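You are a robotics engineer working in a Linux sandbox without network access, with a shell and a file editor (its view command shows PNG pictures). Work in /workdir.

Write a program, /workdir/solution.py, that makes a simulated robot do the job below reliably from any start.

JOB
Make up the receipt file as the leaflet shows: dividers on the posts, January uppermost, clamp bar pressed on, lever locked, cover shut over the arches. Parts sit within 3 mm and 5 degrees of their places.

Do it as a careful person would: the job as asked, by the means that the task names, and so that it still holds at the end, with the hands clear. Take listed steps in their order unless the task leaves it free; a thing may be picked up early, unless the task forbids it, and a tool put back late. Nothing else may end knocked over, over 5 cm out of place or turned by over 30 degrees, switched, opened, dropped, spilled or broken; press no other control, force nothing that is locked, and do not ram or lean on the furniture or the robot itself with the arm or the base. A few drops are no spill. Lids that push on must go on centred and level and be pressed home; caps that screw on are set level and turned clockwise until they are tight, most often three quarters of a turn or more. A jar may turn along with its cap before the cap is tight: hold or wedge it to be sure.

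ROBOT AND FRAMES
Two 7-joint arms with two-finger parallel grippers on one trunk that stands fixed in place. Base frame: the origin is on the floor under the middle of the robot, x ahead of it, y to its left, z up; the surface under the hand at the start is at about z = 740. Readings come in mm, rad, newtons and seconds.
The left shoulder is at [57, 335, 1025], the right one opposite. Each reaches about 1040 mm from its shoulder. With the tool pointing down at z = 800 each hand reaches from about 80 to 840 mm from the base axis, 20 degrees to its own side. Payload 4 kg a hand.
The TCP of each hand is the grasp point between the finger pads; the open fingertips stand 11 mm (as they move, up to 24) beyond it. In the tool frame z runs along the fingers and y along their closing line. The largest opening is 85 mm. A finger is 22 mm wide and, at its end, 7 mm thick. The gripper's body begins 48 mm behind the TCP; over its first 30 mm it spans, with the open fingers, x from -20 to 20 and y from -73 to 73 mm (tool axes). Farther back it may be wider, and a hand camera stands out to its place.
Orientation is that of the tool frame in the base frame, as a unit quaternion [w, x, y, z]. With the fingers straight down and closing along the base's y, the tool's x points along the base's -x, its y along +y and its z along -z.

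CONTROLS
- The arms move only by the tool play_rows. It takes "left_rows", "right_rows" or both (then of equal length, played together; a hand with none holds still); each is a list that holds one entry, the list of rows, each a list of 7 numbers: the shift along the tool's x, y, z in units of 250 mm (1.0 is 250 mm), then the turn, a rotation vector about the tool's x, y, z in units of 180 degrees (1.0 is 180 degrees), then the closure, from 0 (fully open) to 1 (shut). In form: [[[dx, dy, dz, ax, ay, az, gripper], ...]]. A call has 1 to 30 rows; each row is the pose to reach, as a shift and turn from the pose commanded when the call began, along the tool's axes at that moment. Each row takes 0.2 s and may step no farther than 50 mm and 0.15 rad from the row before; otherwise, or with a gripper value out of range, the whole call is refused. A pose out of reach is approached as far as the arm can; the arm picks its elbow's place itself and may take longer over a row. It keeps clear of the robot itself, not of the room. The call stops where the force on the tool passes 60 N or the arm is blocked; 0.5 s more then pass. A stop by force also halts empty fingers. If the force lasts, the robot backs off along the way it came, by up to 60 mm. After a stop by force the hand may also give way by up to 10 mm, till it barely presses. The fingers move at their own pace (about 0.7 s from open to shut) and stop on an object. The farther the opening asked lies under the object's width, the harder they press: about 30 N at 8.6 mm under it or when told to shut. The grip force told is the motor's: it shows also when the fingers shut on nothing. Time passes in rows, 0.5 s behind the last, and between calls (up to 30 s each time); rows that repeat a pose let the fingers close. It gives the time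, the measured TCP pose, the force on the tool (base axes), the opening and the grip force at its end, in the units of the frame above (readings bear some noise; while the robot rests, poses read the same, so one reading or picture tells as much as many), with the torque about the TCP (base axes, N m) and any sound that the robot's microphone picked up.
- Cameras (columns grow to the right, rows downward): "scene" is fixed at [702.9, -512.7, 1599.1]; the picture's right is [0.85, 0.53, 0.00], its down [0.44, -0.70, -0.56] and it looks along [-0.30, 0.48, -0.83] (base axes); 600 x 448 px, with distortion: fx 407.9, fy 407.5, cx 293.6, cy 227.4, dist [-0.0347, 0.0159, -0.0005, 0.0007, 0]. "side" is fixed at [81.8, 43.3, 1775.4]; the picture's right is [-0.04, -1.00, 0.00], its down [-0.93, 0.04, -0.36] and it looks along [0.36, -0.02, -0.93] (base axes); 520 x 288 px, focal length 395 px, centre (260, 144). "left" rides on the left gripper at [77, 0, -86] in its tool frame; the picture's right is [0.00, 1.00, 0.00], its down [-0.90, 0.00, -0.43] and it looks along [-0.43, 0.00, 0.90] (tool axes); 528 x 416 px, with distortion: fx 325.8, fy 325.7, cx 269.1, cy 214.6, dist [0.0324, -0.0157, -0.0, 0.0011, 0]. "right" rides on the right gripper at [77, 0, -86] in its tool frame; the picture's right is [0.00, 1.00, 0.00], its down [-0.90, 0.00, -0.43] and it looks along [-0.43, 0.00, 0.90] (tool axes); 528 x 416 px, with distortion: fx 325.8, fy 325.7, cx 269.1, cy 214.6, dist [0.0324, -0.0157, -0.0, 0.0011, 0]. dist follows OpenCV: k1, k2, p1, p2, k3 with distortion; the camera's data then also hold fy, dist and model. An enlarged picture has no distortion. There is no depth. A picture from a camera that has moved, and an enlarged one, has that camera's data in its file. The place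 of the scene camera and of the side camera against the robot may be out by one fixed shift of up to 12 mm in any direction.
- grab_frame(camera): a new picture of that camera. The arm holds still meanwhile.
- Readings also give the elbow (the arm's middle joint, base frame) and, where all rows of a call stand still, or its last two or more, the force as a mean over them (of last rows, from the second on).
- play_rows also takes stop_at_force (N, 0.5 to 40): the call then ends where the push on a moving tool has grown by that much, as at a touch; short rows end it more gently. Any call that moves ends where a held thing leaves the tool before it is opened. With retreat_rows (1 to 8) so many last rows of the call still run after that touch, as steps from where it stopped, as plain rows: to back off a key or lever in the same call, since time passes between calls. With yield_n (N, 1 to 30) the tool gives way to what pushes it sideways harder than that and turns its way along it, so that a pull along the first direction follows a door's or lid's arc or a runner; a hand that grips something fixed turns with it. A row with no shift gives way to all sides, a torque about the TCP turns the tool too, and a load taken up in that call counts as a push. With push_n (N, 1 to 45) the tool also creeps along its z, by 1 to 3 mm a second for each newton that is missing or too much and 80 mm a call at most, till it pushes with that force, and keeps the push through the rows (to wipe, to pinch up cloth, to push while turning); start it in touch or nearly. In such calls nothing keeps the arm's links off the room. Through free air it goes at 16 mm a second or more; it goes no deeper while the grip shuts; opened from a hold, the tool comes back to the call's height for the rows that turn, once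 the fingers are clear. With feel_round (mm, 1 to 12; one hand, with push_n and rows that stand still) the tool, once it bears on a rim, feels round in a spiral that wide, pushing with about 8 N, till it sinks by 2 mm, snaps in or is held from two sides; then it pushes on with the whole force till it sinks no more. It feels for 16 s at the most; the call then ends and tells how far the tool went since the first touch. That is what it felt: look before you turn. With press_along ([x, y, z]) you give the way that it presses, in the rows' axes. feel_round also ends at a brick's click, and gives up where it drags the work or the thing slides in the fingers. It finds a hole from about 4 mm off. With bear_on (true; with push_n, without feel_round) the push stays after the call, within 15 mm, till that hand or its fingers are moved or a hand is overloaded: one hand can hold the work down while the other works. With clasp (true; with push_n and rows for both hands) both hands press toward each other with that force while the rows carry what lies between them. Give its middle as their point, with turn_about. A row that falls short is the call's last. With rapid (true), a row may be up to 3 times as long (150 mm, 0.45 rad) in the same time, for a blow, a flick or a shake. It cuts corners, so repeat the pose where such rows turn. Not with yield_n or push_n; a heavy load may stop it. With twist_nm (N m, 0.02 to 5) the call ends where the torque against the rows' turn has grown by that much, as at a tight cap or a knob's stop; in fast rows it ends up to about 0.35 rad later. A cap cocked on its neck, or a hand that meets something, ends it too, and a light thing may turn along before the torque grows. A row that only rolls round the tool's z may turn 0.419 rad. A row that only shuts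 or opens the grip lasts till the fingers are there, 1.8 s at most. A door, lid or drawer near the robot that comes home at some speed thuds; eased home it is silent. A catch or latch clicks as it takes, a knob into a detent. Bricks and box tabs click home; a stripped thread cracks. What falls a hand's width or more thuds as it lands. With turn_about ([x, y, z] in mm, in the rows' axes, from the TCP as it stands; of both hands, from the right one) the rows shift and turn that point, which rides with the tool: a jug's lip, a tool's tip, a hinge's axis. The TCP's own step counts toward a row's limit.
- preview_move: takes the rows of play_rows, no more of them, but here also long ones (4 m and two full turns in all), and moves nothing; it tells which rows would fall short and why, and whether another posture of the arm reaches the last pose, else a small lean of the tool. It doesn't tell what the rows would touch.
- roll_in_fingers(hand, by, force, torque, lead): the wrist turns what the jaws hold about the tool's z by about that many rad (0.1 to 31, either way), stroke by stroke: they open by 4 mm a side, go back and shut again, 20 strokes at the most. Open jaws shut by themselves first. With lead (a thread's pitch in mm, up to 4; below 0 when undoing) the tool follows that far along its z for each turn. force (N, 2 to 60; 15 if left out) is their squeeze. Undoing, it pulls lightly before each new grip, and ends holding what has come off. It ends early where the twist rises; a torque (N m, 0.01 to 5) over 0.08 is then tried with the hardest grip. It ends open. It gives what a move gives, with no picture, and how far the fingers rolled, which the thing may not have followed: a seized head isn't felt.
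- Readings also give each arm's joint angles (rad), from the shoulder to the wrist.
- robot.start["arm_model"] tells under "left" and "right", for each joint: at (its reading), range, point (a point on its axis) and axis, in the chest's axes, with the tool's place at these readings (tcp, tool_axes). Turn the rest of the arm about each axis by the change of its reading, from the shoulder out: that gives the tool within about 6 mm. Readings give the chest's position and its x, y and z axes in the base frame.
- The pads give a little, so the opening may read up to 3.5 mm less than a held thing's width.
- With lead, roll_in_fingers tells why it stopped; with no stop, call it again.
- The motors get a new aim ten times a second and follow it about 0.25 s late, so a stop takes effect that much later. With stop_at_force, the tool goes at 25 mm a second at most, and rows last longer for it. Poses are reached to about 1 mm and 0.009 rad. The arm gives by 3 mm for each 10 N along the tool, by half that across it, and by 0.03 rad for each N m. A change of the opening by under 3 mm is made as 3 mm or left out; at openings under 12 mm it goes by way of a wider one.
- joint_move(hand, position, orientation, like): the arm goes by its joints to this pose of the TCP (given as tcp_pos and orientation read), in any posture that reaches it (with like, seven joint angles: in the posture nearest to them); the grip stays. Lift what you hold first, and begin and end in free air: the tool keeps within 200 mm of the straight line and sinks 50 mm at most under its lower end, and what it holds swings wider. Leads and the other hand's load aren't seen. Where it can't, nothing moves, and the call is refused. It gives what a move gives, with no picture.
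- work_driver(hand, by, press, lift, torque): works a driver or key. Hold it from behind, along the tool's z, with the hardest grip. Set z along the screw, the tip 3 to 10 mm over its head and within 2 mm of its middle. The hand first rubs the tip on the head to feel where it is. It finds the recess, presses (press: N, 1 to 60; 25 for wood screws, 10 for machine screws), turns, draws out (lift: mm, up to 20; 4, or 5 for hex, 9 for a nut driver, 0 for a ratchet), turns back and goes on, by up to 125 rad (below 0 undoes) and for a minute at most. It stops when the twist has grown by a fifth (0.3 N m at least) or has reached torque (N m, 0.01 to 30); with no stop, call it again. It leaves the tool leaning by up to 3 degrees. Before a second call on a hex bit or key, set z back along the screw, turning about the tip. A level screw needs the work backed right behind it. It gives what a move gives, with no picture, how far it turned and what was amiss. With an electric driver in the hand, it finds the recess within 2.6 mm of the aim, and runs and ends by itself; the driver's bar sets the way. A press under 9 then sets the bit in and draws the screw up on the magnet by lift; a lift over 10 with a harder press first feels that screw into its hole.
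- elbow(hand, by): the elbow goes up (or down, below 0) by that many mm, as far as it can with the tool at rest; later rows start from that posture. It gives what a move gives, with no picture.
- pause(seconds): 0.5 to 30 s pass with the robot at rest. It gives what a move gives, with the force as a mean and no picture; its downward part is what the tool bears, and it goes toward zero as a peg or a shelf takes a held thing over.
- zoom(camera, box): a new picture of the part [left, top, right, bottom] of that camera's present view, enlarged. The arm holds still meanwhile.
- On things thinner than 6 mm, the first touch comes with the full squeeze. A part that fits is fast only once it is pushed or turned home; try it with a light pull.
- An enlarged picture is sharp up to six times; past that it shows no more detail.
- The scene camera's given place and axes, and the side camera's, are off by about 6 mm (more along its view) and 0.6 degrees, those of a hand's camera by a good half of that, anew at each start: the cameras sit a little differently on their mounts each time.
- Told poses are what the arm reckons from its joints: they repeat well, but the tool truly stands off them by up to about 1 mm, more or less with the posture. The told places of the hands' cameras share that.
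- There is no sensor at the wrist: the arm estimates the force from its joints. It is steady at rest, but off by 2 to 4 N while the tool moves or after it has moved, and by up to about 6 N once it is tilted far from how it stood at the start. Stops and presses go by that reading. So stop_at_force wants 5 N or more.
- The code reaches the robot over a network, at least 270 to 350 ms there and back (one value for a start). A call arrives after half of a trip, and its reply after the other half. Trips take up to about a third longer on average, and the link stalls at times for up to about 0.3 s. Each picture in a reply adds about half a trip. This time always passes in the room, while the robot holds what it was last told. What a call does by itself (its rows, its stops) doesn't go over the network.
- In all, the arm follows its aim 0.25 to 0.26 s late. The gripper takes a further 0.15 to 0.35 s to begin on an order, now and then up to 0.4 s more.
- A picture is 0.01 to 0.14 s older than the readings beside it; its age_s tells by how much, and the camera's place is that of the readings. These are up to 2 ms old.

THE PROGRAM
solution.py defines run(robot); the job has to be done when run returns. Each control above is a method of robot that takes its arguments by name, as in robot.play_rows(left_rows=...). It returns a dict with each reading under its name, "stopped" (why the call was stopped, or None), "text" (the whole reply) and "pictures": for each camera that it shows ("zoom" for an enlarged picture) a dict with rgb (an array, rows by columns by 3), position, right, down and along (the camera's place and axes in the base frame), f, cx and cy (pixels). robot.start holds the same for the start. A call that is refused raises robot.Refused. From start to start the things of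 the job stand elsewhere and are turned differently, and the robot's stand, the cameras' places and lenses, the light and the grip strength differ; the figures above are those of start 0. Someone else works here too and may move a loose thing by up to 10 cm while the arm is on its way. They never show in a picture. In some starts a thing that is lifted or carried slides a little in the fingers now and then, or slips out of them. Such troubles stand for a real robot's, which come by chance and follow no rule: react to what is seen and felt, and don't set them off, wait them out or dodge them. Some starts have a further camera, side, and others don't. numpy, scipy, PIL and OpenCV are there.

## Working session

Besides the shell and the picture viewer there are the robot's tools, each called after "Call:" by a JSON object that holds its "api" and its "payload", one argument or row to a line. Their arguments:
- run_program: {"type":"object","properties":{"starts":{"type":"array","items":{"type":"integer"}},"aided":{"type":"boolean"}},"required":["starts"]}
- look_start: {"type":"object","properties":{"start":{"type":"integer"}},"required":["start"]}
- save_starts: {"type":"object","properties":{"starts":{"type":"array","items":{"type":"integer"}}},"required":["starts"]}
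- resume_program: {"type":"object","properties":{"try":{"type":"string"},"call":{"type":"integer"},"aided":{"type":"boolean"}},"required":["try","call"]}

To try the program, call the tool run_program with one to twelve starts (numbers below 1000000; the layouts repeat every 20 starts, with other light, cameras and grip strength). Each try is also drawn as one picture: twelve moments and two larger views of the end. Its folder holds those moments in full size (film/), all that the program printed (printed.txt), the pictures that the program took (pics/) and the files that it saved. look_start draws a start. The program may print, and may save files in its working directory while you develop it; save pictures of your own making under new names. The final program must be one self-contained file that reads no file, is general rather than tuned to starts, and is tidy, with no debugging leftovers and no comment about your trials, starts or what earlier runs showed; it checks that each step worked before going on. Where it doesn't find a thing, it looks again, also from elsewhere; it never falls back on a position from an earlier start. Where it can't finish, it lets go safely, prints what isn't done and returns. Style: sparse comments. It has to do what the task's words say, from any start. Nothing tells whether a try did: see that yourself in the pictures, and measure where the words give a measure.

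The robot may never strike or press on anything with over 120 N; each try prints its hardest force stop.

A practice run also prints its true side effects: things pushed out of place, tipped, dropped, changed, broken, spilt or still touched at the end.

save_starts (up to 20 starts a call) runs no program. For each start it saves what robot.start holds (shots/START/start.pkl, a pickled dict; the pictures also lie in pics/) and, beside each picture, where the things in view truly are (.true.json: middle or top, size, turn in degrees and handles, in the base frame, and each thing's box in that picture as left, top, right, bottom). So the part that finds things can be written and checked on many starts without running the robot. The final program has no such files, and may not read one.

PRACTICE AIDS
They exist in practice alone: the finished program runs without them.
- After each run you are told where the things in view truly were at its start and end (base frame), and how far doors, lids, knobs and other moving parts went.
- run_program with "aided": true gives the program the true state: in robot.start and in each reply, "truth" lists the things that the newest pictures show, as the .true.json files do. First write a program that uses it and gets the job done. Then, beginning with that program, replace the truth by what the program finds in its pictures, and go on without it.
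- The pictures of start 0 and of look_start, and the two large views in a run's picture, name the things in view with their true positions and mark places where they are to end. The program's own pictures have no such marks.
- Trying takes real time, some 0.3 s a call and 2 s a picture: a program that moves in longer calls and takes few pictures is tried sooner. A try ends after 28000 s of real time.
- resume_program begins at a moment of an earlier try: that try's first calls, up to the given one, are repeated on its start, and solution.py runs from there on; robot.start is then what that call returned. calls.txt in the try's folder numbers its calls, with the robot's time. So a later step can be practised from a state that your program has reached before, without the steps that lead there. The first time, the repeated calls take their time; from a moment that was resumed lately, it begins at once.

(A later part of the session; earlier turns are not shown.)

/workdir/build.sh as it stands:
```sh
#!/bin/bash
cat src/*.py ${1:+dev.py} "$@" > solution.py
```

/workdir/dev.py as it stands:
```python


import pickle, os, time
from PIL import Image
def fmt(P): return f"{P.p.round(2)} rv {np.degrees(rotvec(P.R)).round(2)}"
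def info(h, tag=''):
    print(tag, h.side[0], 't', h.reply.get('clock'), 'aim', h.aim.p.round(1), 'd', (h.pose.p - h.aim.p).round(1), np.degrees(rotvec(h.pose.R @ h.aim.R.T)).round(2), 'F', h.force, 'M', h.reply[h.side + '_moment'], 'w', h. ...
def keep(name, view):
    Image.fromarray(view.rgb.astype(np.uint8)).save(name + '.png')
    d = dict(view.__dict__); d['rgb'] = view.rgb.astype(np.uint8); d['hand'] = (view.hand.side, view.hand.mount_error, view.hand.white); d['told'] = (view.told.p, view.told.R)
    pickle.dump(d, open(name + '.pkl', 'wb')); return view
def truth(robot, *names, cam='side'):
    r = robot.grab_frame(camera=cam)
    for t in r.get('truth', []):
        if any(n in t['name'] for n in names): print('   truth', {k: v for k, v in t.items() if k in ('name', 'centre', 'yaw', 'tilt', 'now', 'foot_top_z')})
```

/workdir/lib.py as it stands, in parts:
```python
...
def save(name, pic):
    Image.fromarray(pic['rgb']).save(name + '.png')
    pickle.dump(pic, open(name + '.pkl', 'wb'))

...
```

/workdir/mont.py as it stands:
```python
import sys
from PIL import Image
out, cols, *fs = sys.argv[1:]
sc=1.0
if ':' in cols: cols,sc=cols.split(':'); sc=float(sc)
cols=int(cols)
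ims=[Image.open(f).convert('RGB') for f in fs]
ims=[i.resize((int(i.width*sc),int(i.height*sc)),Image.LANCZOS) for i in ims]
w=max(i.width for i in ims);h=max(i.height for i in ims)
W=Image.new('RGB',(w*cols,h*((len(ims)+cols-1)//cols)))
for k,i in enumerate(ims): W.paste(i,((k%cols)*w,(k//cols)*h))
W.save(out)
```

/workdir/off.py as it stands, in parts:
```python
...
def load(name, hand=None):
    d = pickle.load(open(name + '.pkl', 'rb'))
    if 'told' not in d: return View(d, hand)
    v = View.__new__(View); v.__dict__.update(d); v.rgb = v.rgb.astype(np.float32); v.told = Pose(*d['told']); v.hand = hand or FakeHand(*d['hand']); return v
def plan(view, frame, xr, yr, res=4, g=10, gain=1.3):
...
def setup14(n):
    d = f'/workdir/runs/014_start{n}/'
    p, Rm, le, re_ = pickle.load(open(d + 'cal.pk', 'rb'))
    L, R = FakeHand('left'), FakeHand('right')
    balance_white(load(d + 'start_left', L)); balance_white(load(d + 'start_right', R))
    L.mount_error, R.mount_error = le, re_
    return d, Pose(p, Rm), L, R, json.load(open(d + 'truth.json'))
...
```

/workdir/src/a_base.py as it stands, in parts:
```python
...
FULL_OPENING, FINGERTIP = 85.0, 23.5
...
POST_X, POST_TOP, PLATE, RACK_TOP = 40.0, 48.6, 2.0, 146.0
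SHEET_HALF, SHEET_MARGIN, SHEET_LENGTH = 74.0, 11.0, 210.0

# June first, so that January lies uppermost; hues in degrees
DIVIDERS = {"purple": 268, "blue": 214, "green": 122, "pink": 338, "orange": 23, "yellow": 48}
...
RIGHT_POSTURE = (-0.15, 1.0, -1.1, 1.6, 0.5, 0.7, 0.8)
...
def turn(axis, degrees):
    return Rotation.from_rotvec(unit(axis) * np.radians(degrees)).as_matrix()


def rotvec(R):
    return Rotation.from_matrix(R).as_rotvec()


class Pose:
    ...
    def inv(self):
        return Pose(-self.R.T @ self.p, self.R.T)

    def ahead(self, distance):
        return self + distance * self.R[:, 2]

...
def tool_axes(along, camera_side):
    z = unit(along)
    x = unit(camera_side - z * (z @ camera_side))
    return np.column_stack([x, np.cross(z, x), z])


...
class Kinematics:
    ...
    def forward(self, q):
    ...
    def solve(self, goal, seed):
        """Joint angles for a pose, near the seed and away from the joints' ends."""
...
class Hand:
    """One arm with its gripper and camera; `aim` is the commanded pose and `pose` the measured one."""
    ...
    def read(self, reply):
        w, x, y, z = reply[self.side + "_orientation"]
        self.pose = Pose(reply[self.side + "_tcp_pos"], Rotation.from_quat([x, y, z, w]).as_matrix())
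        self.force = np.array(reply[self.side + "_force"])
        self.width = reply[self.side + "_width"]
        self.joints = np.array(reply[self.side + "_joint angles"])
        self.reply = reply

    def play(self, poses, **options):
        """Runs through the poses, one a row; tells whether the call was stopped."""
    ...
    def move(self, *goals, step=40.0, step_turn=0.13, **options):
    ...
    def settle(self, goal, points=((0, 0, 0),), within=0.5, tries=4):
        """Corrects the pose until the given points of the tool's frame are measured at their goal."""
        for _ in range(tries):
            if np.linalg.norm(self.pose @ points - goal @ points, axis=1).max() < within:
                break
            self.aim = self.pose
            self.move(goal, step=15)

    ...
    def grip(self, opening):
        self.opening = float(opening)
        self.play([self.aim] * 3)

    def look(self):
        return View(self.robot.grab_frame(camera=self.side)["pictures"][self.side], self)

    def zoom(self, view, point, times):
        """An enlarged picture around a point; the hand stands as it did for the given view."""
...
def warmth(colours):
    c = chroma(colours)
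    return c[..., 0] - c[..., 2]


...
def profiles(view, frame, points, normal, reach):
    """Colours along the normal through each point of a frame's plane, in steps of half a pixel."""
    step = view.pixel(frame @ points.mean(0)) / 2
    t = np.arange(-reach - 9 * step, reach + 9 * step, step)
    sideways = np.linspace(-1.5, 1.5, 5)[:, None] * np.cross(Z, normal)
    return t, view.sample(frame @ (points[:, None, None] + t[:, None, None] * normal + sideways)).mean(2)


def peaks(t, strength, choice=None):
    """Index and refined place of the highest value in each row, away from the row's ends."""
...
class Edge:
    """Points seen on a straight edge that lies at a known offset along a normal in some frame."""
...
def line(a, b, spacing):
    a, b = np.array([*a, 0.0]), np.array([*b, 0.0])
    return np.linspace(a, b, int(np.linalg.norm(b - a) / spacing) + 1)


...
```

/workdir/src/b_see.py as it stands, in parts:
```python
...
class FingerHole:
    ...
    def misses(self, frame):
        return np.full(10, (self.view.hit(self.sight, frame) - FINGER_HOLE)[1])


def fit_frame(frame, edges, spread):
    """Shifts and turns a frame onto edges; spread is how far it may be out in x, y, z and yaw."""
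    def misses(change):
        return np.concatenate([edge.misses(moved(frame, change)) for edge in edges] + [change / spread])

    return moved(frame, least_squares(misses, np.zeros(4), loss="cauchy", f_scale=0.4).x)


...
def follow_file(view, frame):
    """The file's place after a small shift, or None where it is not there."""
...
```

View /workdir/tmp/m.png

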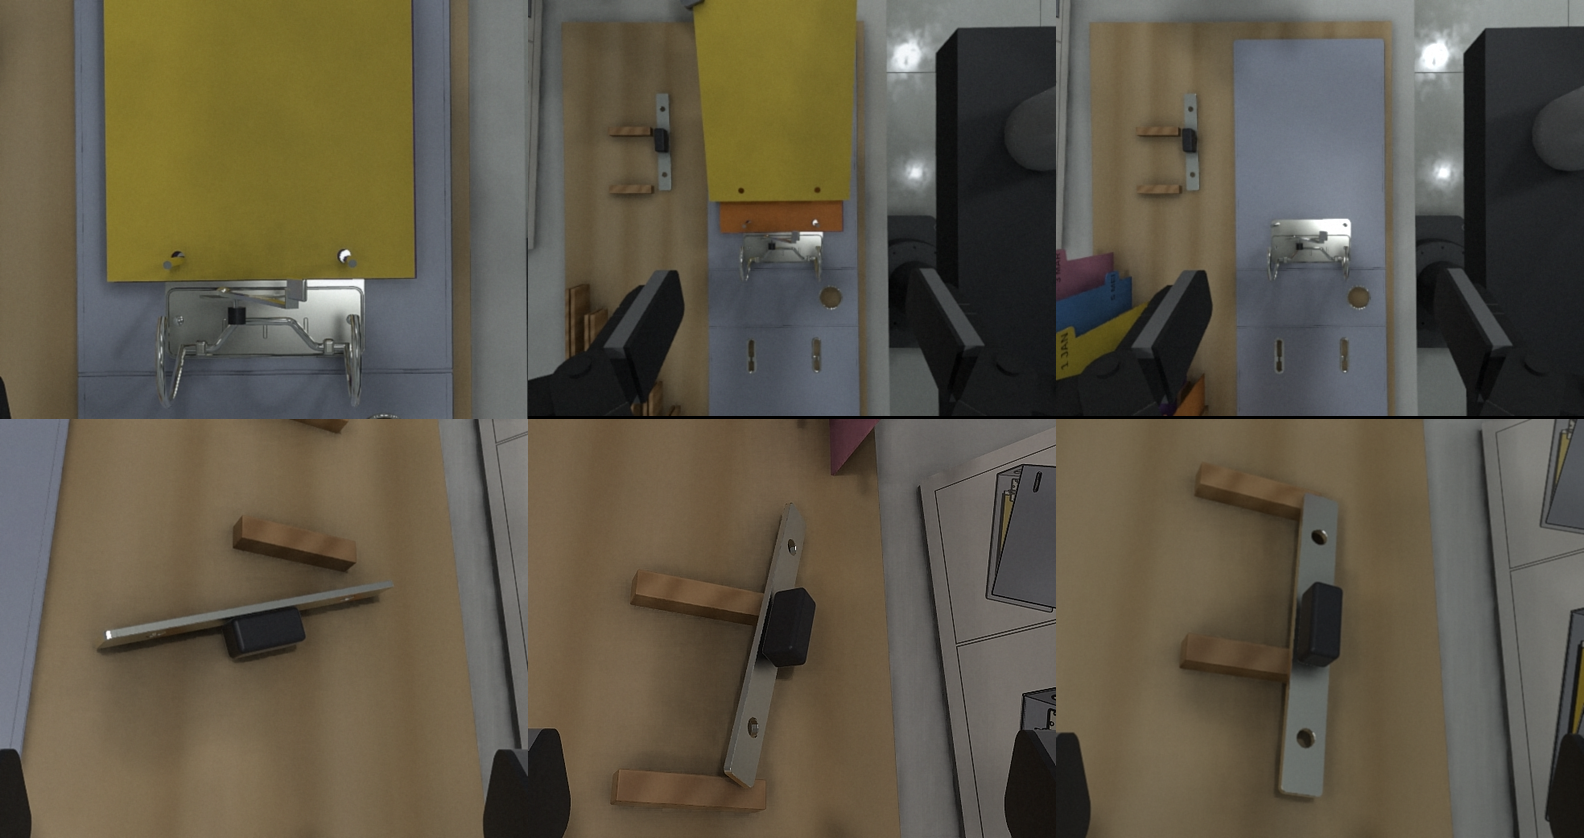

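```bash
cd /workdir; cat > t4.py <<'E'
from off import *
ims=[]
for n,zs in ((21,(751,764)),(37,(751,764)),(24,(763,761))):
    d,F,L,R,T=setup14(n); t=T['clamp bar']
    v=load(d+'bar_top',R)
    for z in zs: ims.append(plan(v,Pose([*t['centre'][:2],z],turn(Z,t['yaw']+90)),(-70,70),(-14,14),res=10,g=5,gain=1.6))
Image.fromarray(np.vstack(ims)).save('tmp/m.png')
E
python3 t4.py; python3 -c "
import json,glob
for f in glob.glob('shots/6/**/*side*.true.json',recursive=True):
    for t in json.load(open(f)):
        if 'bar' in t['name']: print(t)
"; grep -o '"sound[^,]*' -r runs/013_start6/calls.txt | head -2
```

```text
Traceback (most recent call last):
  File "<string>", line 5, in <module>
    if 'bar' in t['name']: print(t)
                ~^^^^^^^^
TypeError: string indices must be integers, not 'str'
```

View /workdir/tmp/m.png

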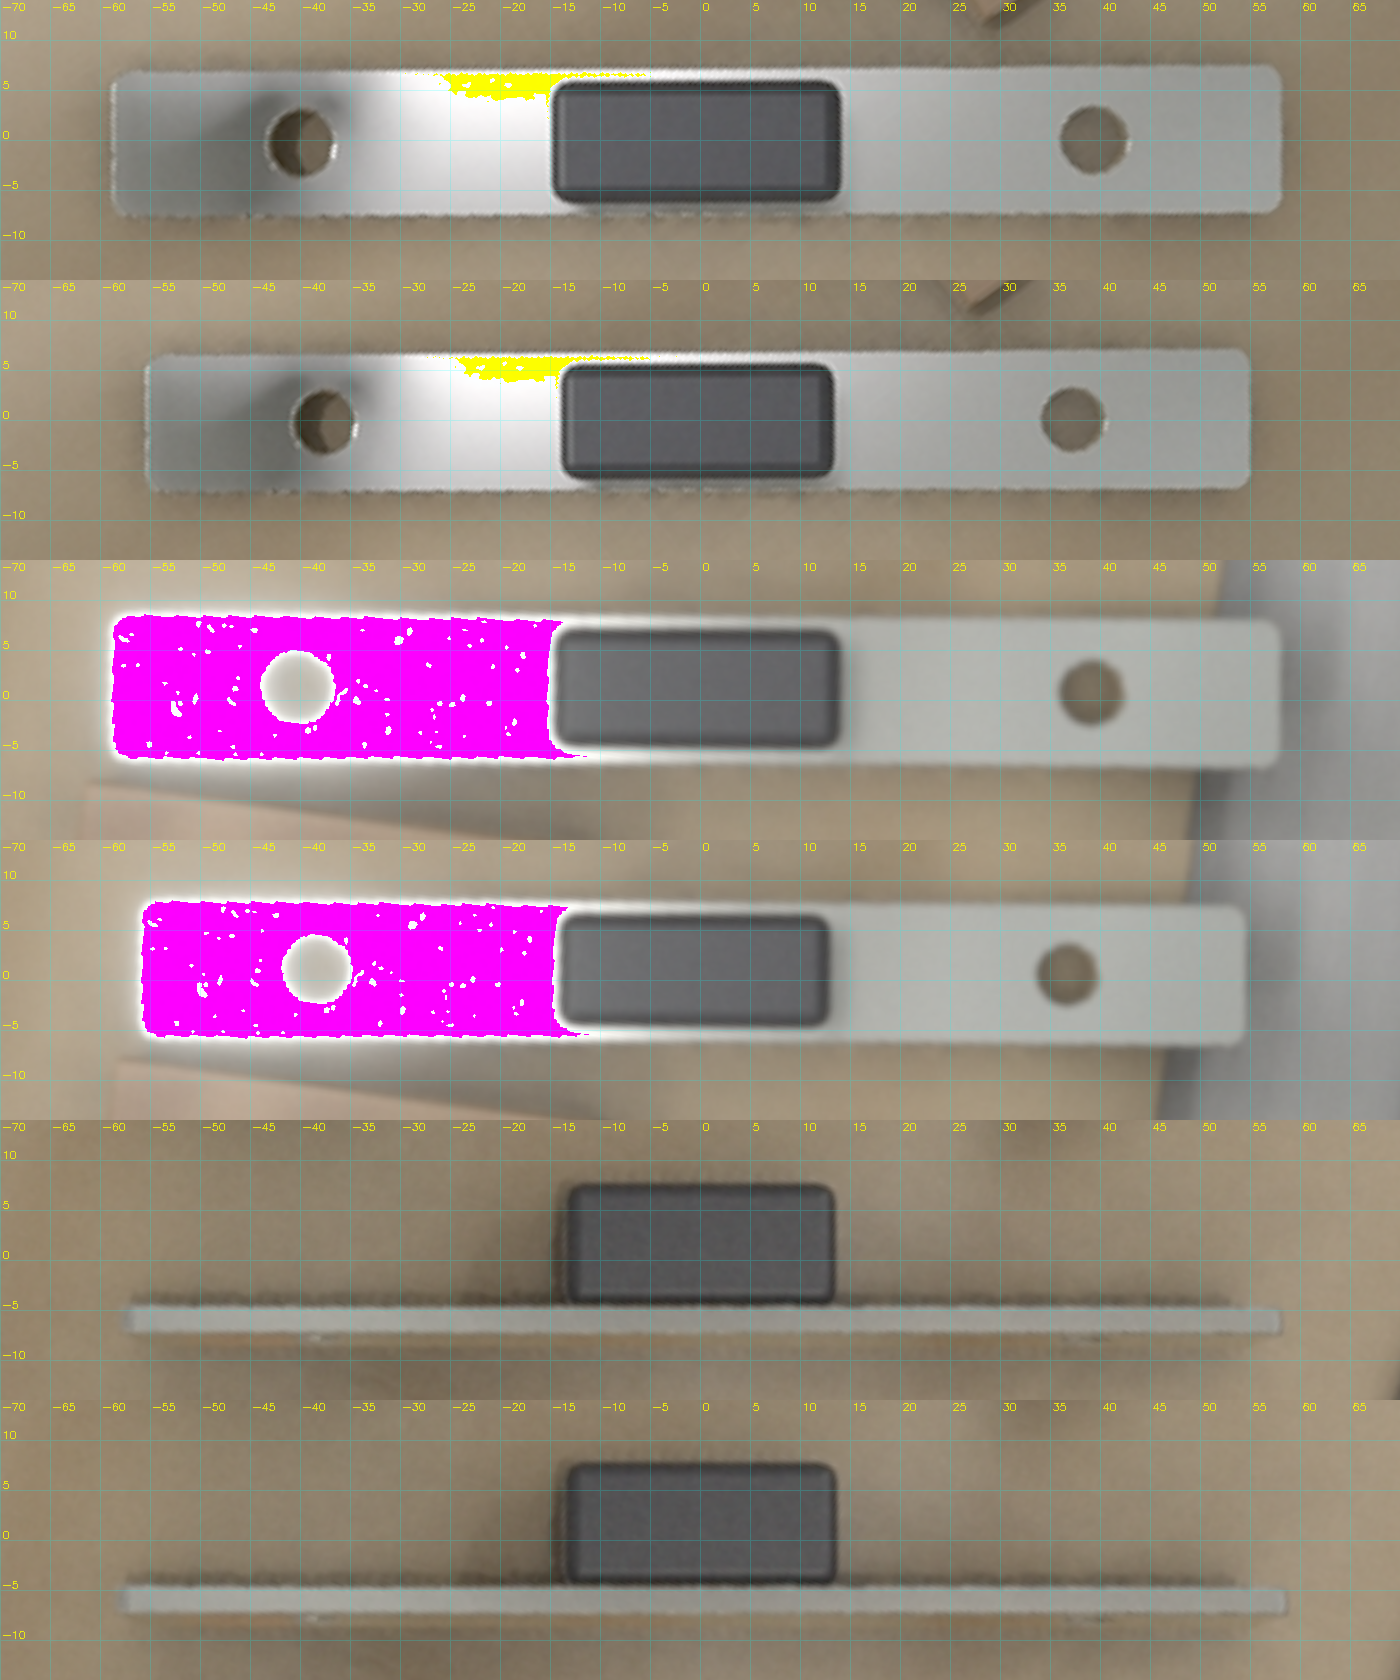

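```bash
cd /workdir
cat swiv.py; cat > t5.py <<'E'
from off import *
st=pickle.load(open('shots/6/start.pkl','rb'))
K=Kinematics(st,'right'); print(K.limits.T)
def chk(goal,seed):
    q=K.solve(goal,seed); t=K.forward(q)[0]
    m=np.minimum(q-K.limits[:,0],K.limits[:,1]-q)
    return f'{q.round(2)} err {np.linalg.norm(t.p-goal.p):.1f} {np.degrees(np.linalg.norm(rotvec(t.R.T@goal.R))):.1f} margin {m.min():.2f}@{m.argmin()+1}'
for fx,fy in ((332,-222),(432,-222),(332,-22),(432,-22)):
    F=Pose([fx,fy,750]); print(fx,fy)
    for y in (-90,0):
        a=np.radians(35); T=tool_axes([0,np.sin(a),-np.cos(a)],-Y)
        print(' bar -y',chk(F@Pose([0,y,19],T).ahead(-23.5),(-0.15, 1.0, -1.1, 1.6, 0.5, 0.7, -2.3)))
        T=tool_axes([0,np.sin(a),-np.cos(a)],Y)
        print(' bar +y',chk(F@Pose([0,y,19],T).ahead(-23.5),RIGHT_POSTURE))
    for c,q7 in ((X,-.8),(-Y,-2.3),(Y,.8)):
        print(' vert',c,chk(F@Pose([170,-90,30],tool_axes(-Z,c)),RIGHT_POSTURE[:6]+(q7,)))
E
python3 t5.py
```

```text
exec(open('/workdir/off.py').read())
st=pickle.load(open(f'shots/6/start.pkl','rb'))
K=Kinematics(st,'right')
def swivel(goal,seed):
    q=K.solve(goal,seed); out=[]
    for sgn in (1,-1):
        p=q.copy(); last=None
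        for i in range(60):
            tool,pts,axes=K.forward(p)
            J=np.r_[np.cross(axes,tool.p-pts).T/300,axes.T]
            e=np.r_[(goal.p-tool.p)/300,rotvec(goal.R@tool.R.T)]
            n=np.linalg.svd(J)[2][-1]
            if last is None: n=n*sgn
            elif n@last<0: n=-n
            last=n
            if np.linalg.norm(e)<0.02: out.append((sgn*i,p.copy(),pts[3].copy()))
            p=p+np.linalg.pinv(J)@e+0.06*n
    return sorted(out,key=lambda a:a[0])
if __name__=='__main__':
  for fx,fy in ((382,-222),(432,-122),(382,-22),(332,-172)):
    F=Pose([fx,fy,750])
    for al in (30,20,10,0):
        a=np.radians(al)
        grip=Pose([0,-202,1],tool_axes([0,np.cos(a),-np.sin(a)],Z))
        hold=grip.inv()@Pose([-0.5,-11,-74],turn(Y,-90))
        for nm,(y,z) in (('stage+50',(-35,110)),('low',(0,9))):
            G=F@Pose([0,y,z],turn(X,-15))@hold.inv()
            S=swivel(G,(0.6,1.1,-0.9,1.0,-0.5,1.8,1.0))
            S=[s for s in S if s[2][2]>900]
            if not S: print(fx,fy,al,nm,'none'); continue
            b=min(S,key=lambda s:abs(s[1][5])); w=max(S,key=lambda s:abs(s[1][5]))
            print(fx,fy,al,nm,'best',b[1].round(2),b[2].round(),'worst q6',w[1][5].round(2),w[2].round())
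[[-3.05433 -2.19911 -3.05433  0.03491 -3.05433 -2.04204 -3.05433]
 [ 3.05433  2.19911  3.05433  2.53073  3.05433  2.04204  3.05433]]
332 -222
 bar -y [-1.28  1.08 -1.1   2.25  0.64  0.6  -1.78] err 0.0 0.0 margin 0.28@4
 bar +y [-1.29  1.1  -1.12  2.25  0.68  0.62  1.32] err 0.0 0.0 margin 0.28@4
 bar -y [-0.97  0.98 -0.99  2.37  0.65  0.29 -2.  ] err 0.0 0.0 margin 0.16@4
 bar +y [-0.99  1.01 -1.02  2.37  0.74  0.31  1.05] err 0.0 0.0 margin 0.16@4
 vert [1. 0. 0.] [-0.43  0.84 -0.73  1.84  0.78  0.78 -0.73] err 0.0 0.0 margin 0.69@4
 vert [-0. -1. -0.] [-0.37  0.8  -0.64  1.84  0.69  0.73 -2.22] err 0.0 0.0 margin 0.69@4
 vert [0. 1. 0.] [-0.43  0.83 -0.73  1.84  0.78  0.78  0.84] err 0.0 0.0 margin 0.69@4
432 -222
 bar -y [-1.1   1.14 -1.1   1.96  0.56  0.73 -1.75] err 0.0 0.0 margin 0.57@4
 bar +y [-1.11  1.16 -1.13  1.96  0.6   0.74  1.35] err 0.0 0.0 margin 0.57@4
 bar -y [-0.88  1.08 -1.05  2.06  0.56  0.52 -1.94] err 0.0 0.0 margin 0.47@4
 bar +y [-0.9   1.1  -1.08  2.06  0.63  0.54  1.14] err 0.0 0.0 margin 0.47@4
 vert [1. 0. 0.] [-0.36  0.98 -0.73  1.47  0.73  0.98 -0.57] err 0.0 0.0 margin 1.06@4
 vert [-0. -1. -0.] [-0.33  0.96 -0.67  1.47  0.68  0.95 -2.1 ] err 0.0 0.0 margin 0.95@7
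 vert [0. 1. 0.] [-0.36  0.98 -0.73  1.47  0.73  0.98  1.  ] err 0.0 0.0 margin 1.06@4
332 -22
 bar -y [-0.48  0.88 -0.82  2.41  0.46 -0.03 -2.13] err 0.0 0.0 margin 0.12@4
 bar +y [-0.48  0.87 -0.81  2.41  0.61 -0.03  0.87] err 0.0 0.0 margin 0.12@4
 bar -y [-0.13  0.84 -0.75  2.34  0.26 -0.13 -2.19] err 0.0 0.0 margin 0.19@4
 bar +y [-0.11  0.83 -0.72  2.34  0.44 -0.14  0.77] err 0.0 0.0 margin 0.19@4
 vert [1. 0. 0.] [ 0.04  0.89 -0.69  1.66  0.72  0.86 -1.04] err 0.0 0.0 margin 0.87@4
 vert [-0. -1. -0.] [ 0.15  0.83 -0.5   1.67  0.53  0.78 -2.46] err 0.0 0.0 margin 0.59@7
 vert [0. 1. 0.] [ 0.05  0.89 -0.69  1.66  0.71  0.86  0.53] err 0.0 0.0 margin 0.87@4
432 -22
 bar -y [-0.55  1.   -0.94  2.09  0.5   0.29 -2.12] err 0.0 0.0 margin 0.44@4
 bar +y [-0.57  1.03 -0.98  2.09  0.63  0.31  0.9 ] err 0.0 0.0 margin 0.44@4
 bar -y [-0.25  0.96 -0.84  2.04  0.39  0.18 -2.21] err 0.0 0.0 margin 0.50@4
 bar +y [-0.28  0.98 -0.88  2.03  0.58  0.2   0.76] err 0.0 0.0 margin 0.50@4
 vert [1. 0. 0.] [ 0.05  1.04 -0.7   1.29  0.69  1.05 -0.83] err 0.0 0.0 margin 0.99@6
 vert [-0. -1. -0.] [ 0.09  1.01 -0.59  1.29  0.59  1.02 -2.34] err 0.0 0.0 margin 0.71@7
 vert [0. 1. 0.] [ 0.05  1.04 -0.69  1.29  0.68  1.05  0.74] err 0.0 0.0 margin 0.99@6
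```

```bash
cd /workdir; cat >> dev.py <<'E'
def resumed(robot, layout, ref):
    """hands for a resumed run; ref = a kept view name for each side's mount error"""
    st = pickle.load(open(f'/workdir/shots/{layout}/start.pkl', 'rb'))
    for k in st:
        if k not in robot.start: robot.start[k] = st[k]
    r = robot.pause(seconds=0.5)
    out = []
    for side, name in zip(('left', 'right'), ref):
        h = Hand(robot, side); h.read(r); h.aim = h.pose; h.opening = min(85, h.width)
        d = pickle.load(open(name + '.pkl', 'rb'))['hand']; h.mount_error = d[1]
        if len(d) > 2: h.white = d[2]
        out.append(h)
    return out
def tru(robot, name, cams=('side', 'scene', 'left', 'right')):
    for c in cams:
        try: r = robot.grab_frame(camera=c)
        except robot.Refused: continue
        for t in r.get('truth', []):
            if t['name'] == name: return t
E
cat > d6.py <<'E'

def run(robot):
    print([k for k in robot.start if k in ('arm_model', 'chest position')])
    L, R = resumed(robot, 6, ['/workdir/runs/013_start6/yellow_done', '/workdir/runs/013_start6/yellow_look'])
    F = Pose([383.26, -222.91, 750], turn(Z, -0.09))
    t = tru(robot, 'clamp bar'); print(t)
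    B = Pose(np.array(t['centre']) - 8 * Z, turn(Z, t['yaw'] + 90))
    if B.R[1, 0] < 0: B = B @ Pose(R=turn(Z, 180))
    R.opening = 42
    G = B @ Pose([0, 0, 5 + FINGERTIP], tool_axes(-Z, -Y))
    R.move(R.aim + 60 * Z); R.move(G + 150 * Z); info(R); print(R.joints)
    R.move(G + 25 * Z); R.settle(G + 25 * Z); R.move(G, step=8, stop_at_force=6); info(R)
    R.grip(0); info(R, 'shut')
    hold = R.pose.inv() @ B
    S = F @ Pose([0, -90, 8.5])
    R.move(G + 50 * Z, (S + 40 * Z) @ hold.inv(), (S + 6 * Z) @ hold.inv()); info(R); print(R.joints)
    R.move((S + -3 * Z) @ hold.inv(), step=2, stop_at_force=5); info(R, 'set'); print(fmt(F.inv() @ R.pose @ hold))
    R.grip(42); R.move(R.aim + 40 * Z)
    truth(robot, 'bar', 'yellow')
    a = np.radians(35)
    G = S @ Pose([0, 0, 9.3], tool_axes([0, np.sin(a), -np.cos(a)], -Y)).ahead(-FINGERTIP)
    R.move(G.ahead(-25)); R.settle(G.ahead(-25)); R.move(G, step=8, stop_at_force=6); info(R); print(R.joints)
    R.grip(0); info(R, 'shut')
    hold = R.pose.inv() @ S
    def at(x, y, z): return F @ Pose([x, y, z]) @ hold.inv()
    R.move(at(0, -90, 60), at(0, -30, POST_TOP + 5)); info(R)
    v = keep('stagef', L.look()); F = follow_file(v, F) or F; print(fmt(F))
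    keep('stage', L.zoom(v, F @ [0, -15, POST_TOP], 4)); print(fmt(F.inv() @ R.pose @ hold))
    R.move(at(0, 0, POST_TOP + 4), step=15); R.settle(at(0, 0, POST_TOP + 4)); info(R)
    keep('hover', L.zoom(v, F @ [0, 0, POST_TOP], 4)); print(fmt(F.inv() @ R.pose @ hold)); keep('hover_r', R.look())
    truth(robot, 'bar', 'yellow')
    pickle.dump((F.p, F.R, hold.p, hold.R), open('state.pk', 'wb'))
E
./build.sh d6.py
```

```text
(no output)
```

Call:
{"api": "resume_program", "payload": {
  "try": "013_start6",
  "call": 163,
  "aided": true
}}

```text
start 6: the program ran to its end; ended at 303 s after 32 calls; force stops 0; side effects: rf bar is still touched; picture: runs/015_start6/film.png
truly, at the start (base frame, mm): purple divider middle [535.0, 30.0, 822.0], turned -90.0 degrees; blue divider middle [601.0, -60.0, 822.0], turned -90.0 degrees; green divider middle [557.0, 0.0, 822.0], turned -90.0 degrees; pink divider middle [623.0, -90.0, 822.0], turned -90.0 degrees; orange divider middle [513.0, 60.0, 822.0], turned -90.0 degrees; yellow divider middle [579.0, -30.0, 822.0], turned -90.0 degrees; clamp bar middle [527.0, -323.0, 756.0], turned -179.0 degrees; receipt file lever middle [383.0, -206.0, 812.0], turned to 68.0 degrees (shut 0.0, open 68.0); receipt file arches middle [382.0, -177.0, 787.0], turned to 24.0 degrees (shut 0.0, open 25.0); receipt file middle [382.0, -307.0, 774.0], turned -90.0 degrees; receipt file front board middle [382.0, 48.0, 749.0], turned to -0.0 degrees (shut 101.0, open 0.0); filing board middle [465.0, -130.0, 758.0], turned -90.0 degrees; receipt file spine middle [386.0, -130.0, 749.0], turned to 0.0 degrees (shut 90.0, open 0.0); receipt file upper eyelet spring middle [384.0, -56.0, 750.0], slid to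 0.0 (shut 0.0, open 2.0); receipt file lower eyelet spring middle [380.0, -56.0, 750.0], slid to -0.0 (shut 0.0, open 2.0); receipt file leaflet middle [776.0, -408.0, 873.0], turned -93.0 degrees
truly, at the end (base frame, mm): purple divider middle [382.0, -322.0, 752.0], turned -90.0 degrees; blue divider middle [383.0, -323.0, 753.0], turned -90.0 degrees; green divider middle [383.0, -323.0, 754.0], turned -90.0 degrees; pink divider middle [384.0, -323.0, 755.0], turned -90.0 degrees; orange divider middle [384.0, -323.0, 756.0], turned -90.0 degrees; yellow divider middle [384.0, -323.0, 757.0], turned -90.0 degrees; clamp bar middle [382.0, -224.0, 810.0], turned 90.0 degrees; receipt file lever middle [383.0, -206.0, 812.0], turned to 68.0 degrees (shut 0.0, open 68.0); receipt file arches middle [382.0, -177.0, 787.0], turned to 24.0 degrees (shut 0.0, open 25.0); receipt file middle [382.0, -307.0, 774.0], turned -90.0 degrees; receipt file spine middle [386.0, -130.0, 749.0], turned to 0.0 degrees (shut 90.0, open 0.0); filing board middle [465.0, -130.0, 758.0], turned -90.0 degrees; receipt file front board middle [382.0, 48.0, 749.0], turned to -0.0 degrees (shut 101.0, open 0.0); receipt file leaflet middle [776.0, -408.0, 873.0], turned -93.0 degrees
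truly, parts that move: receipt file lever turns from 0 (shut) to 68 (open) degrees: 68 at the start, 68 to 68 on the way, 68 at the end; receipt file arches turns from 0 (shut) to 25 (open) degrees: 24 at the start, 24 to 24 on the way, 24 at the end; receipt file front board turns from 101 (shut) to 0 (open) degrees: -0 at the start, -0 to -0 on the way, -0 at the end; receipt file spine turns from 90 (shut) to 0 (open) degrees: 0 at the start, 0 to 0 on the way, 0 at the end; receipt file upper eyelet spring slides from 0 (shut) to 2 (open) mm: 0 at the start, 0 to 0 on the way, 0 at the end; receipt file lower eyelet spring slides from 0 (shut) to 2 (open) mm: -0 at the start, -0 to -0 on the way, -0 at the end
['chest position', 'arm_model']
{'name': 'clamp bar', 'centre': [527.0, -323.0, 756.0], 'size': [15.0, 118.0, 16.0], 'yaw': -179.0, 'tilt': 0, 'foot_top_z': [748.0, 764.0]}
 r t 261.7 aim [ 527.  -323.   926.5] d [-0.5  0.2  0.2] [ 0.   -0.23  0.26] F [-0.7 -0.1 -2.3] M [-0.01, -0.14, 0.05] w 42.0 
[-0.518  0.648 -0.871  1.602  0.532  1.141 -0.457]
 r t 269.2 aim [ 527.  -323.   776.5] d [-0.5 -0.7 -0.4] [-0.23  0.34 -0.2 ] F [ 0.6 -0.1 -1.7] M [-0.13, 0.2, 0.07] w 42.0 
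shut r t 271.5 aim [ 527.  -323.   776.5] d [-0.1 -0.8 -0.2] [-0.46  0.11 -0.2 ] F [ 0.1  0.3 -1.3] M [-0.07, 0.0, 0.05] w 28.1 
 r t 275.7 aim [ 382.3 -312.8  792.8] d [-0.6  0.2  0.6] [-0.44  0.35  0.13] F [ 0.5  0.2 -1.3] M [-0.03, 0.16, 0.12] w 28.1 
[-0.171  0.534 -0.3    2.227  0.368  0.442 -2.   ]
set r t 277.9 aim [ 382.1 -312.6  786. ] d [0. 0. 0.] [0. 0. 0.] F [-1.4  0.2 -0.4] M [0.06, -0.18, 0.13] w 28.1 stopped in row 6 (right hand): the force on the tool changed
[ -0.23 -89.94   7.7 ] rv [-0.28  0.03  0.13]
   truth {'name': 'yellow divider', 'centre': [384.0, -323.0, 757.0], 'yaw': -90.0, 'tilt': 0, 'foot_top_z': [756.0, 759.0]}
   truth {'name': 'clamp bar', 'centre': [382.0, -314.0, 766.0], 'yaw': 90.0, 'tilt': 0, 'foot_top_z': [758.0, 774.0]}
 r t 289.3 aim [ 383.1 -326.4  787.1] d [-0.7  0.2 -0.5] [-0.03  0.1   0.04] F [-1.1 -1.3 -2.6] M [0.5, -0.14, -0.06] w 41.5 
[-1.019  0.899 -0.763  2.115  0.03   0.557 -1.197]
shut r t 291.2 aim [ 383.1 -326.4  787.1] d [-0.3 -0.3 -0.3] [-0.03 -0.05 -0.01] F [-1.1 -1.6 -2.7] M [0.52, -0.16, -0.07] w 28.1 
 r t 293.0 aim [ 382.9 -266.7  831.9] d [-0.5  0.2 -0.1] [0. 0. 0.] F [-0.5 -0.9 -1.8] M [0.24, -0.11, 0.01] w 28.1 
[ 383.15 -222.51  750.  ] rv [ 0.    0.   -0.12]
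[ -0.37 -30.2   53.5 ] rv [ 0.   -0.    0.03]
 r t 300.9 aim [ 382.8 -236.3  830.9] d [-0.4 -0.1 -0.5] [-0.    0.    0.03] F [-1.4  0.1 -1.3] M [0.19, -0.26, -0.12] w 28.1 
[-0.44 -0.1  52.1 ] rv [ 0.   -0.    0.03]
   truth {'name': 'yellow divider', 'centre': [384.0, -323.0, 757.0], 'yaw': -90.0, 'tilt': 0, 'foot_top_z': [756.0, 758.0]}
   truth {'name': 'clamp bar', 'centre': [382.0, -224.0, 810.0], 'yaw': 90.0, 'tilt': 0, 'foot_top_z': [801.0, 818.0]}
```

```bash
cd /workdir; d=runs/015_start6; python3 mont.py tmp/m.png 2:1.4 $d/stagef.png $d/stage.png $d/hover.png $d/hover_r.png; tail -3 $d/calls.txt
```

```text
193 301.2 s zoom
194 301.9 s grab_frame
195 302.6 s grab_frame
```

View /workdir/tmp/m.png

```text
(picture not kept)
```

```bash
cd /workdir
python3 - <<'E'
p='src/a_base.py'; s=open(p).read()
s=s.replace("SHEET_HALF, SHEET_MARGIN, SHEET_LENGTH = 74.0, 11.0, 210.0\n","SHEET_HALF, SHEET_MARGIN, SHEET_LENGTH = 74.0, 11.0, 210.0\nBAR_PLATE, BAR_BLOCK = np.array([59.0, 7.5, 3.0]), np.array([14.0, 6.0, 16.0])\n")
open(p,'w').write(s)
E
cat >> src/b_see.py <<'E'


def fit_plate(view, bar, reach=7.0):
    """The pose of the clamp bar (origin under its middle) from its bright ends, seen from above against a divider."""
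    length, width, thickness = BAR_PLATE
    frame = bar @ Pose(thickness * Z)
    for reach in (reach, 1.5):
        edges = []
        for end in (-1, 1):
            for points, normal in ((line((end * length, -5), (end * length, 5), 1), end * X),
                                   (line((end * 46, width), (end * 56, width), 1), Y), (line((end * 46, -width), (end * 56, -width), 1), -Y)):
                t, colours = profiles(view, frame, points, normal, reach)
                warm = warmth(colours)
                rows, k, found = peaks(t, gaussian_filter1d(warm, 2, axis=1, order=1))
                good = (warm[rows, k + 7] - warm[rows, k - 7] > 0.12) & (warm[rows, k - 7] < 0.15)
                if good.sum() >= 4:
                    edges.append(Edge(view, frame, points, normal, found, good))
        if len(edges) < 4:
            return None
        frame = fit_frame(frame, edges, np.array([50, 50, 1, 20]))
    fit_plate.m = [np.median(edge.misses(frame)).round(2) for edge in edges]
    if len(edges) < 6 or any(abs(np.median(edge.misses(frame))) > 1 for edge in edges):
        return None
    return frame @ Pose(-thickness * Z)
E
cat > t6.py <<'E'
from off import *
d='runs/015_start6/'
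Fp,FR,hp,hR=pickle.load(open(d+'state.pk','rb')); F=Pose(Fp,FR)
for n,p in (('stage',(-0.37,-30.2,53.5)),('hover',(-0.44,-0.1,52.1))):
    v=load(d+n)
    for dd in ((0,0,0),(3,-4,0),(0,0,2)):
        B=fit_plate(v,F@Pose(np.add(p,dd))); print(n,B and fmt(F.inv()@B),fit_plate.m)
v=load(d+'stage')
Image.fromarray(plan(v,F+POST_TOP*Z,(-65,65),(-45,15),res=10,g=5)).save('tmp/m.png')
E
python3 t6.py
```

```text
stage [  0.63 -33.43  51.38] rv [ 0.    0.   -0.13] [np.float64(-0.03), np.float64(0.24), np.float64(0.12), np.float64(-0.02), np.float64(0.04), np.float64(0.03)]
stage [  0.63 -33.44  51.34] rv [ 0.    0.   -0.12] [np.float64(-0.03), np.float64(0.23), np.float64(0.1), np.float64(-0.01), np.float64(0.04), np.float64(0.03)]
stage [  0.63 -33.43  51.33] rv [ 0.    0.   -0.13] [np.float64(-0.02), np.float64(0.24), np.float64(0.12), np.float64(-0.01), np.float64(0.04), np.float64(0.03)]
hover [ 0.62 -2.75 50.21] rv [ 0.    0.   -0.15] [np.float64(-0.01), np.float64(0.13), np.float64(0.13), np.float64(-0.0), np.float64(0.03), np.float64(0.04)]
hover [ 0.61 -2.75 50.33] rv [ 0.    0.   -0.15] [np.float64(-0.02), np.float64(0.12), np.float64(0.13), np.float64(-0.02), np.float64(0.03), np.float64(0.04)]
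hover [ 0.62 -2.75 50.16] rv [ 0.    0.   -0.15] [np.float64(0.0), np.float64(0.13), np.float64(0.14), np.float64(0.01), np.float64(0.03), np.float64(0.04)]
```

View /workdir/tmp/m.png

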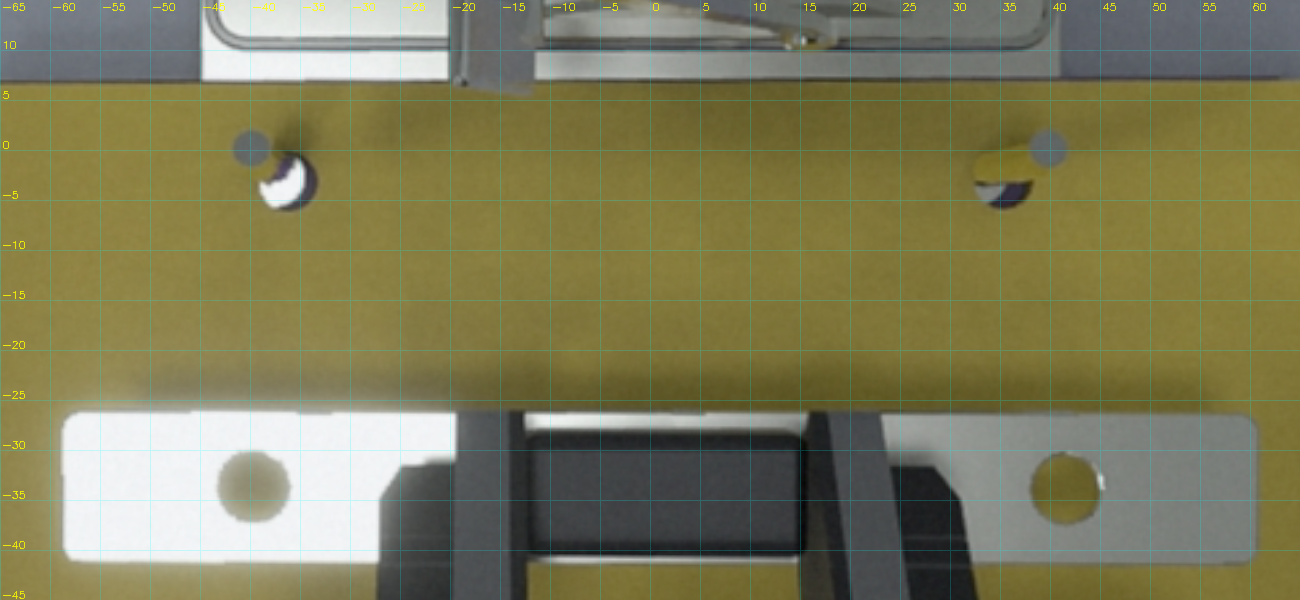

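```bash
cd /workdir; cat > d7.py <<'E'

def run(robot):
    d = '/workdir/runs/015_start6/'
    L, R = resumed(robot, 6, [d + 'hover', d + 'hover_r']); R.opening = 0
    Fp, FR, hp, hR = pickle.load(open(d + 'state.pk', 'rb')); F, hold = Pose(Fp, FR), Pose(hp, hR)
    v = L.look()
    def at(x, y, z): return F @ Pose([x, y, z]) @ hold.inv()
    def now(): return (F.inv() @ R.pose @ hold).p.round(2)
    for i in range(2):
        B = fit_plate(L.zoom(v, F @ [0, 0, POST_TOP], 4), R.pose @ hold); print(fmt(F.inv() @ B))
        hold = R.pose.inv() @ B
        R.settle(at(0, 0, POST_TOP + 3), hold @ [[-40, 0, 0], [40, 0, 0]])
    for z in (42, 30, 20, 14, 11, 9, 7, 5):
        stop = R.move(at(0, 0, z), step=3, stop_at_force=12); info(R, f'z{z}'); print(now())
        if stop:
            truth(robot, 'bar', 'yellow')
    R.play([R.aim] * 3, push_n=28); info(R, 'push'); print(now()); print(R.reply['text'][:600])
    truth(robot, 'bar', 'yellow')
    R.grip(40); info(R); R.move(R.aim.ahead(-60)); info(R)
    truth(robot, 'bar', 'yellow')
    z = keep('done', L.zoom(v, F @ [0, 0, 10], 4))
    B = fit_plate(z, F + 8 * Z); print(B and fmt(F.inv() @ B))
    keep('done_r', R.look())
E
./build.sh d7.py
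```

```text
(no output)
```

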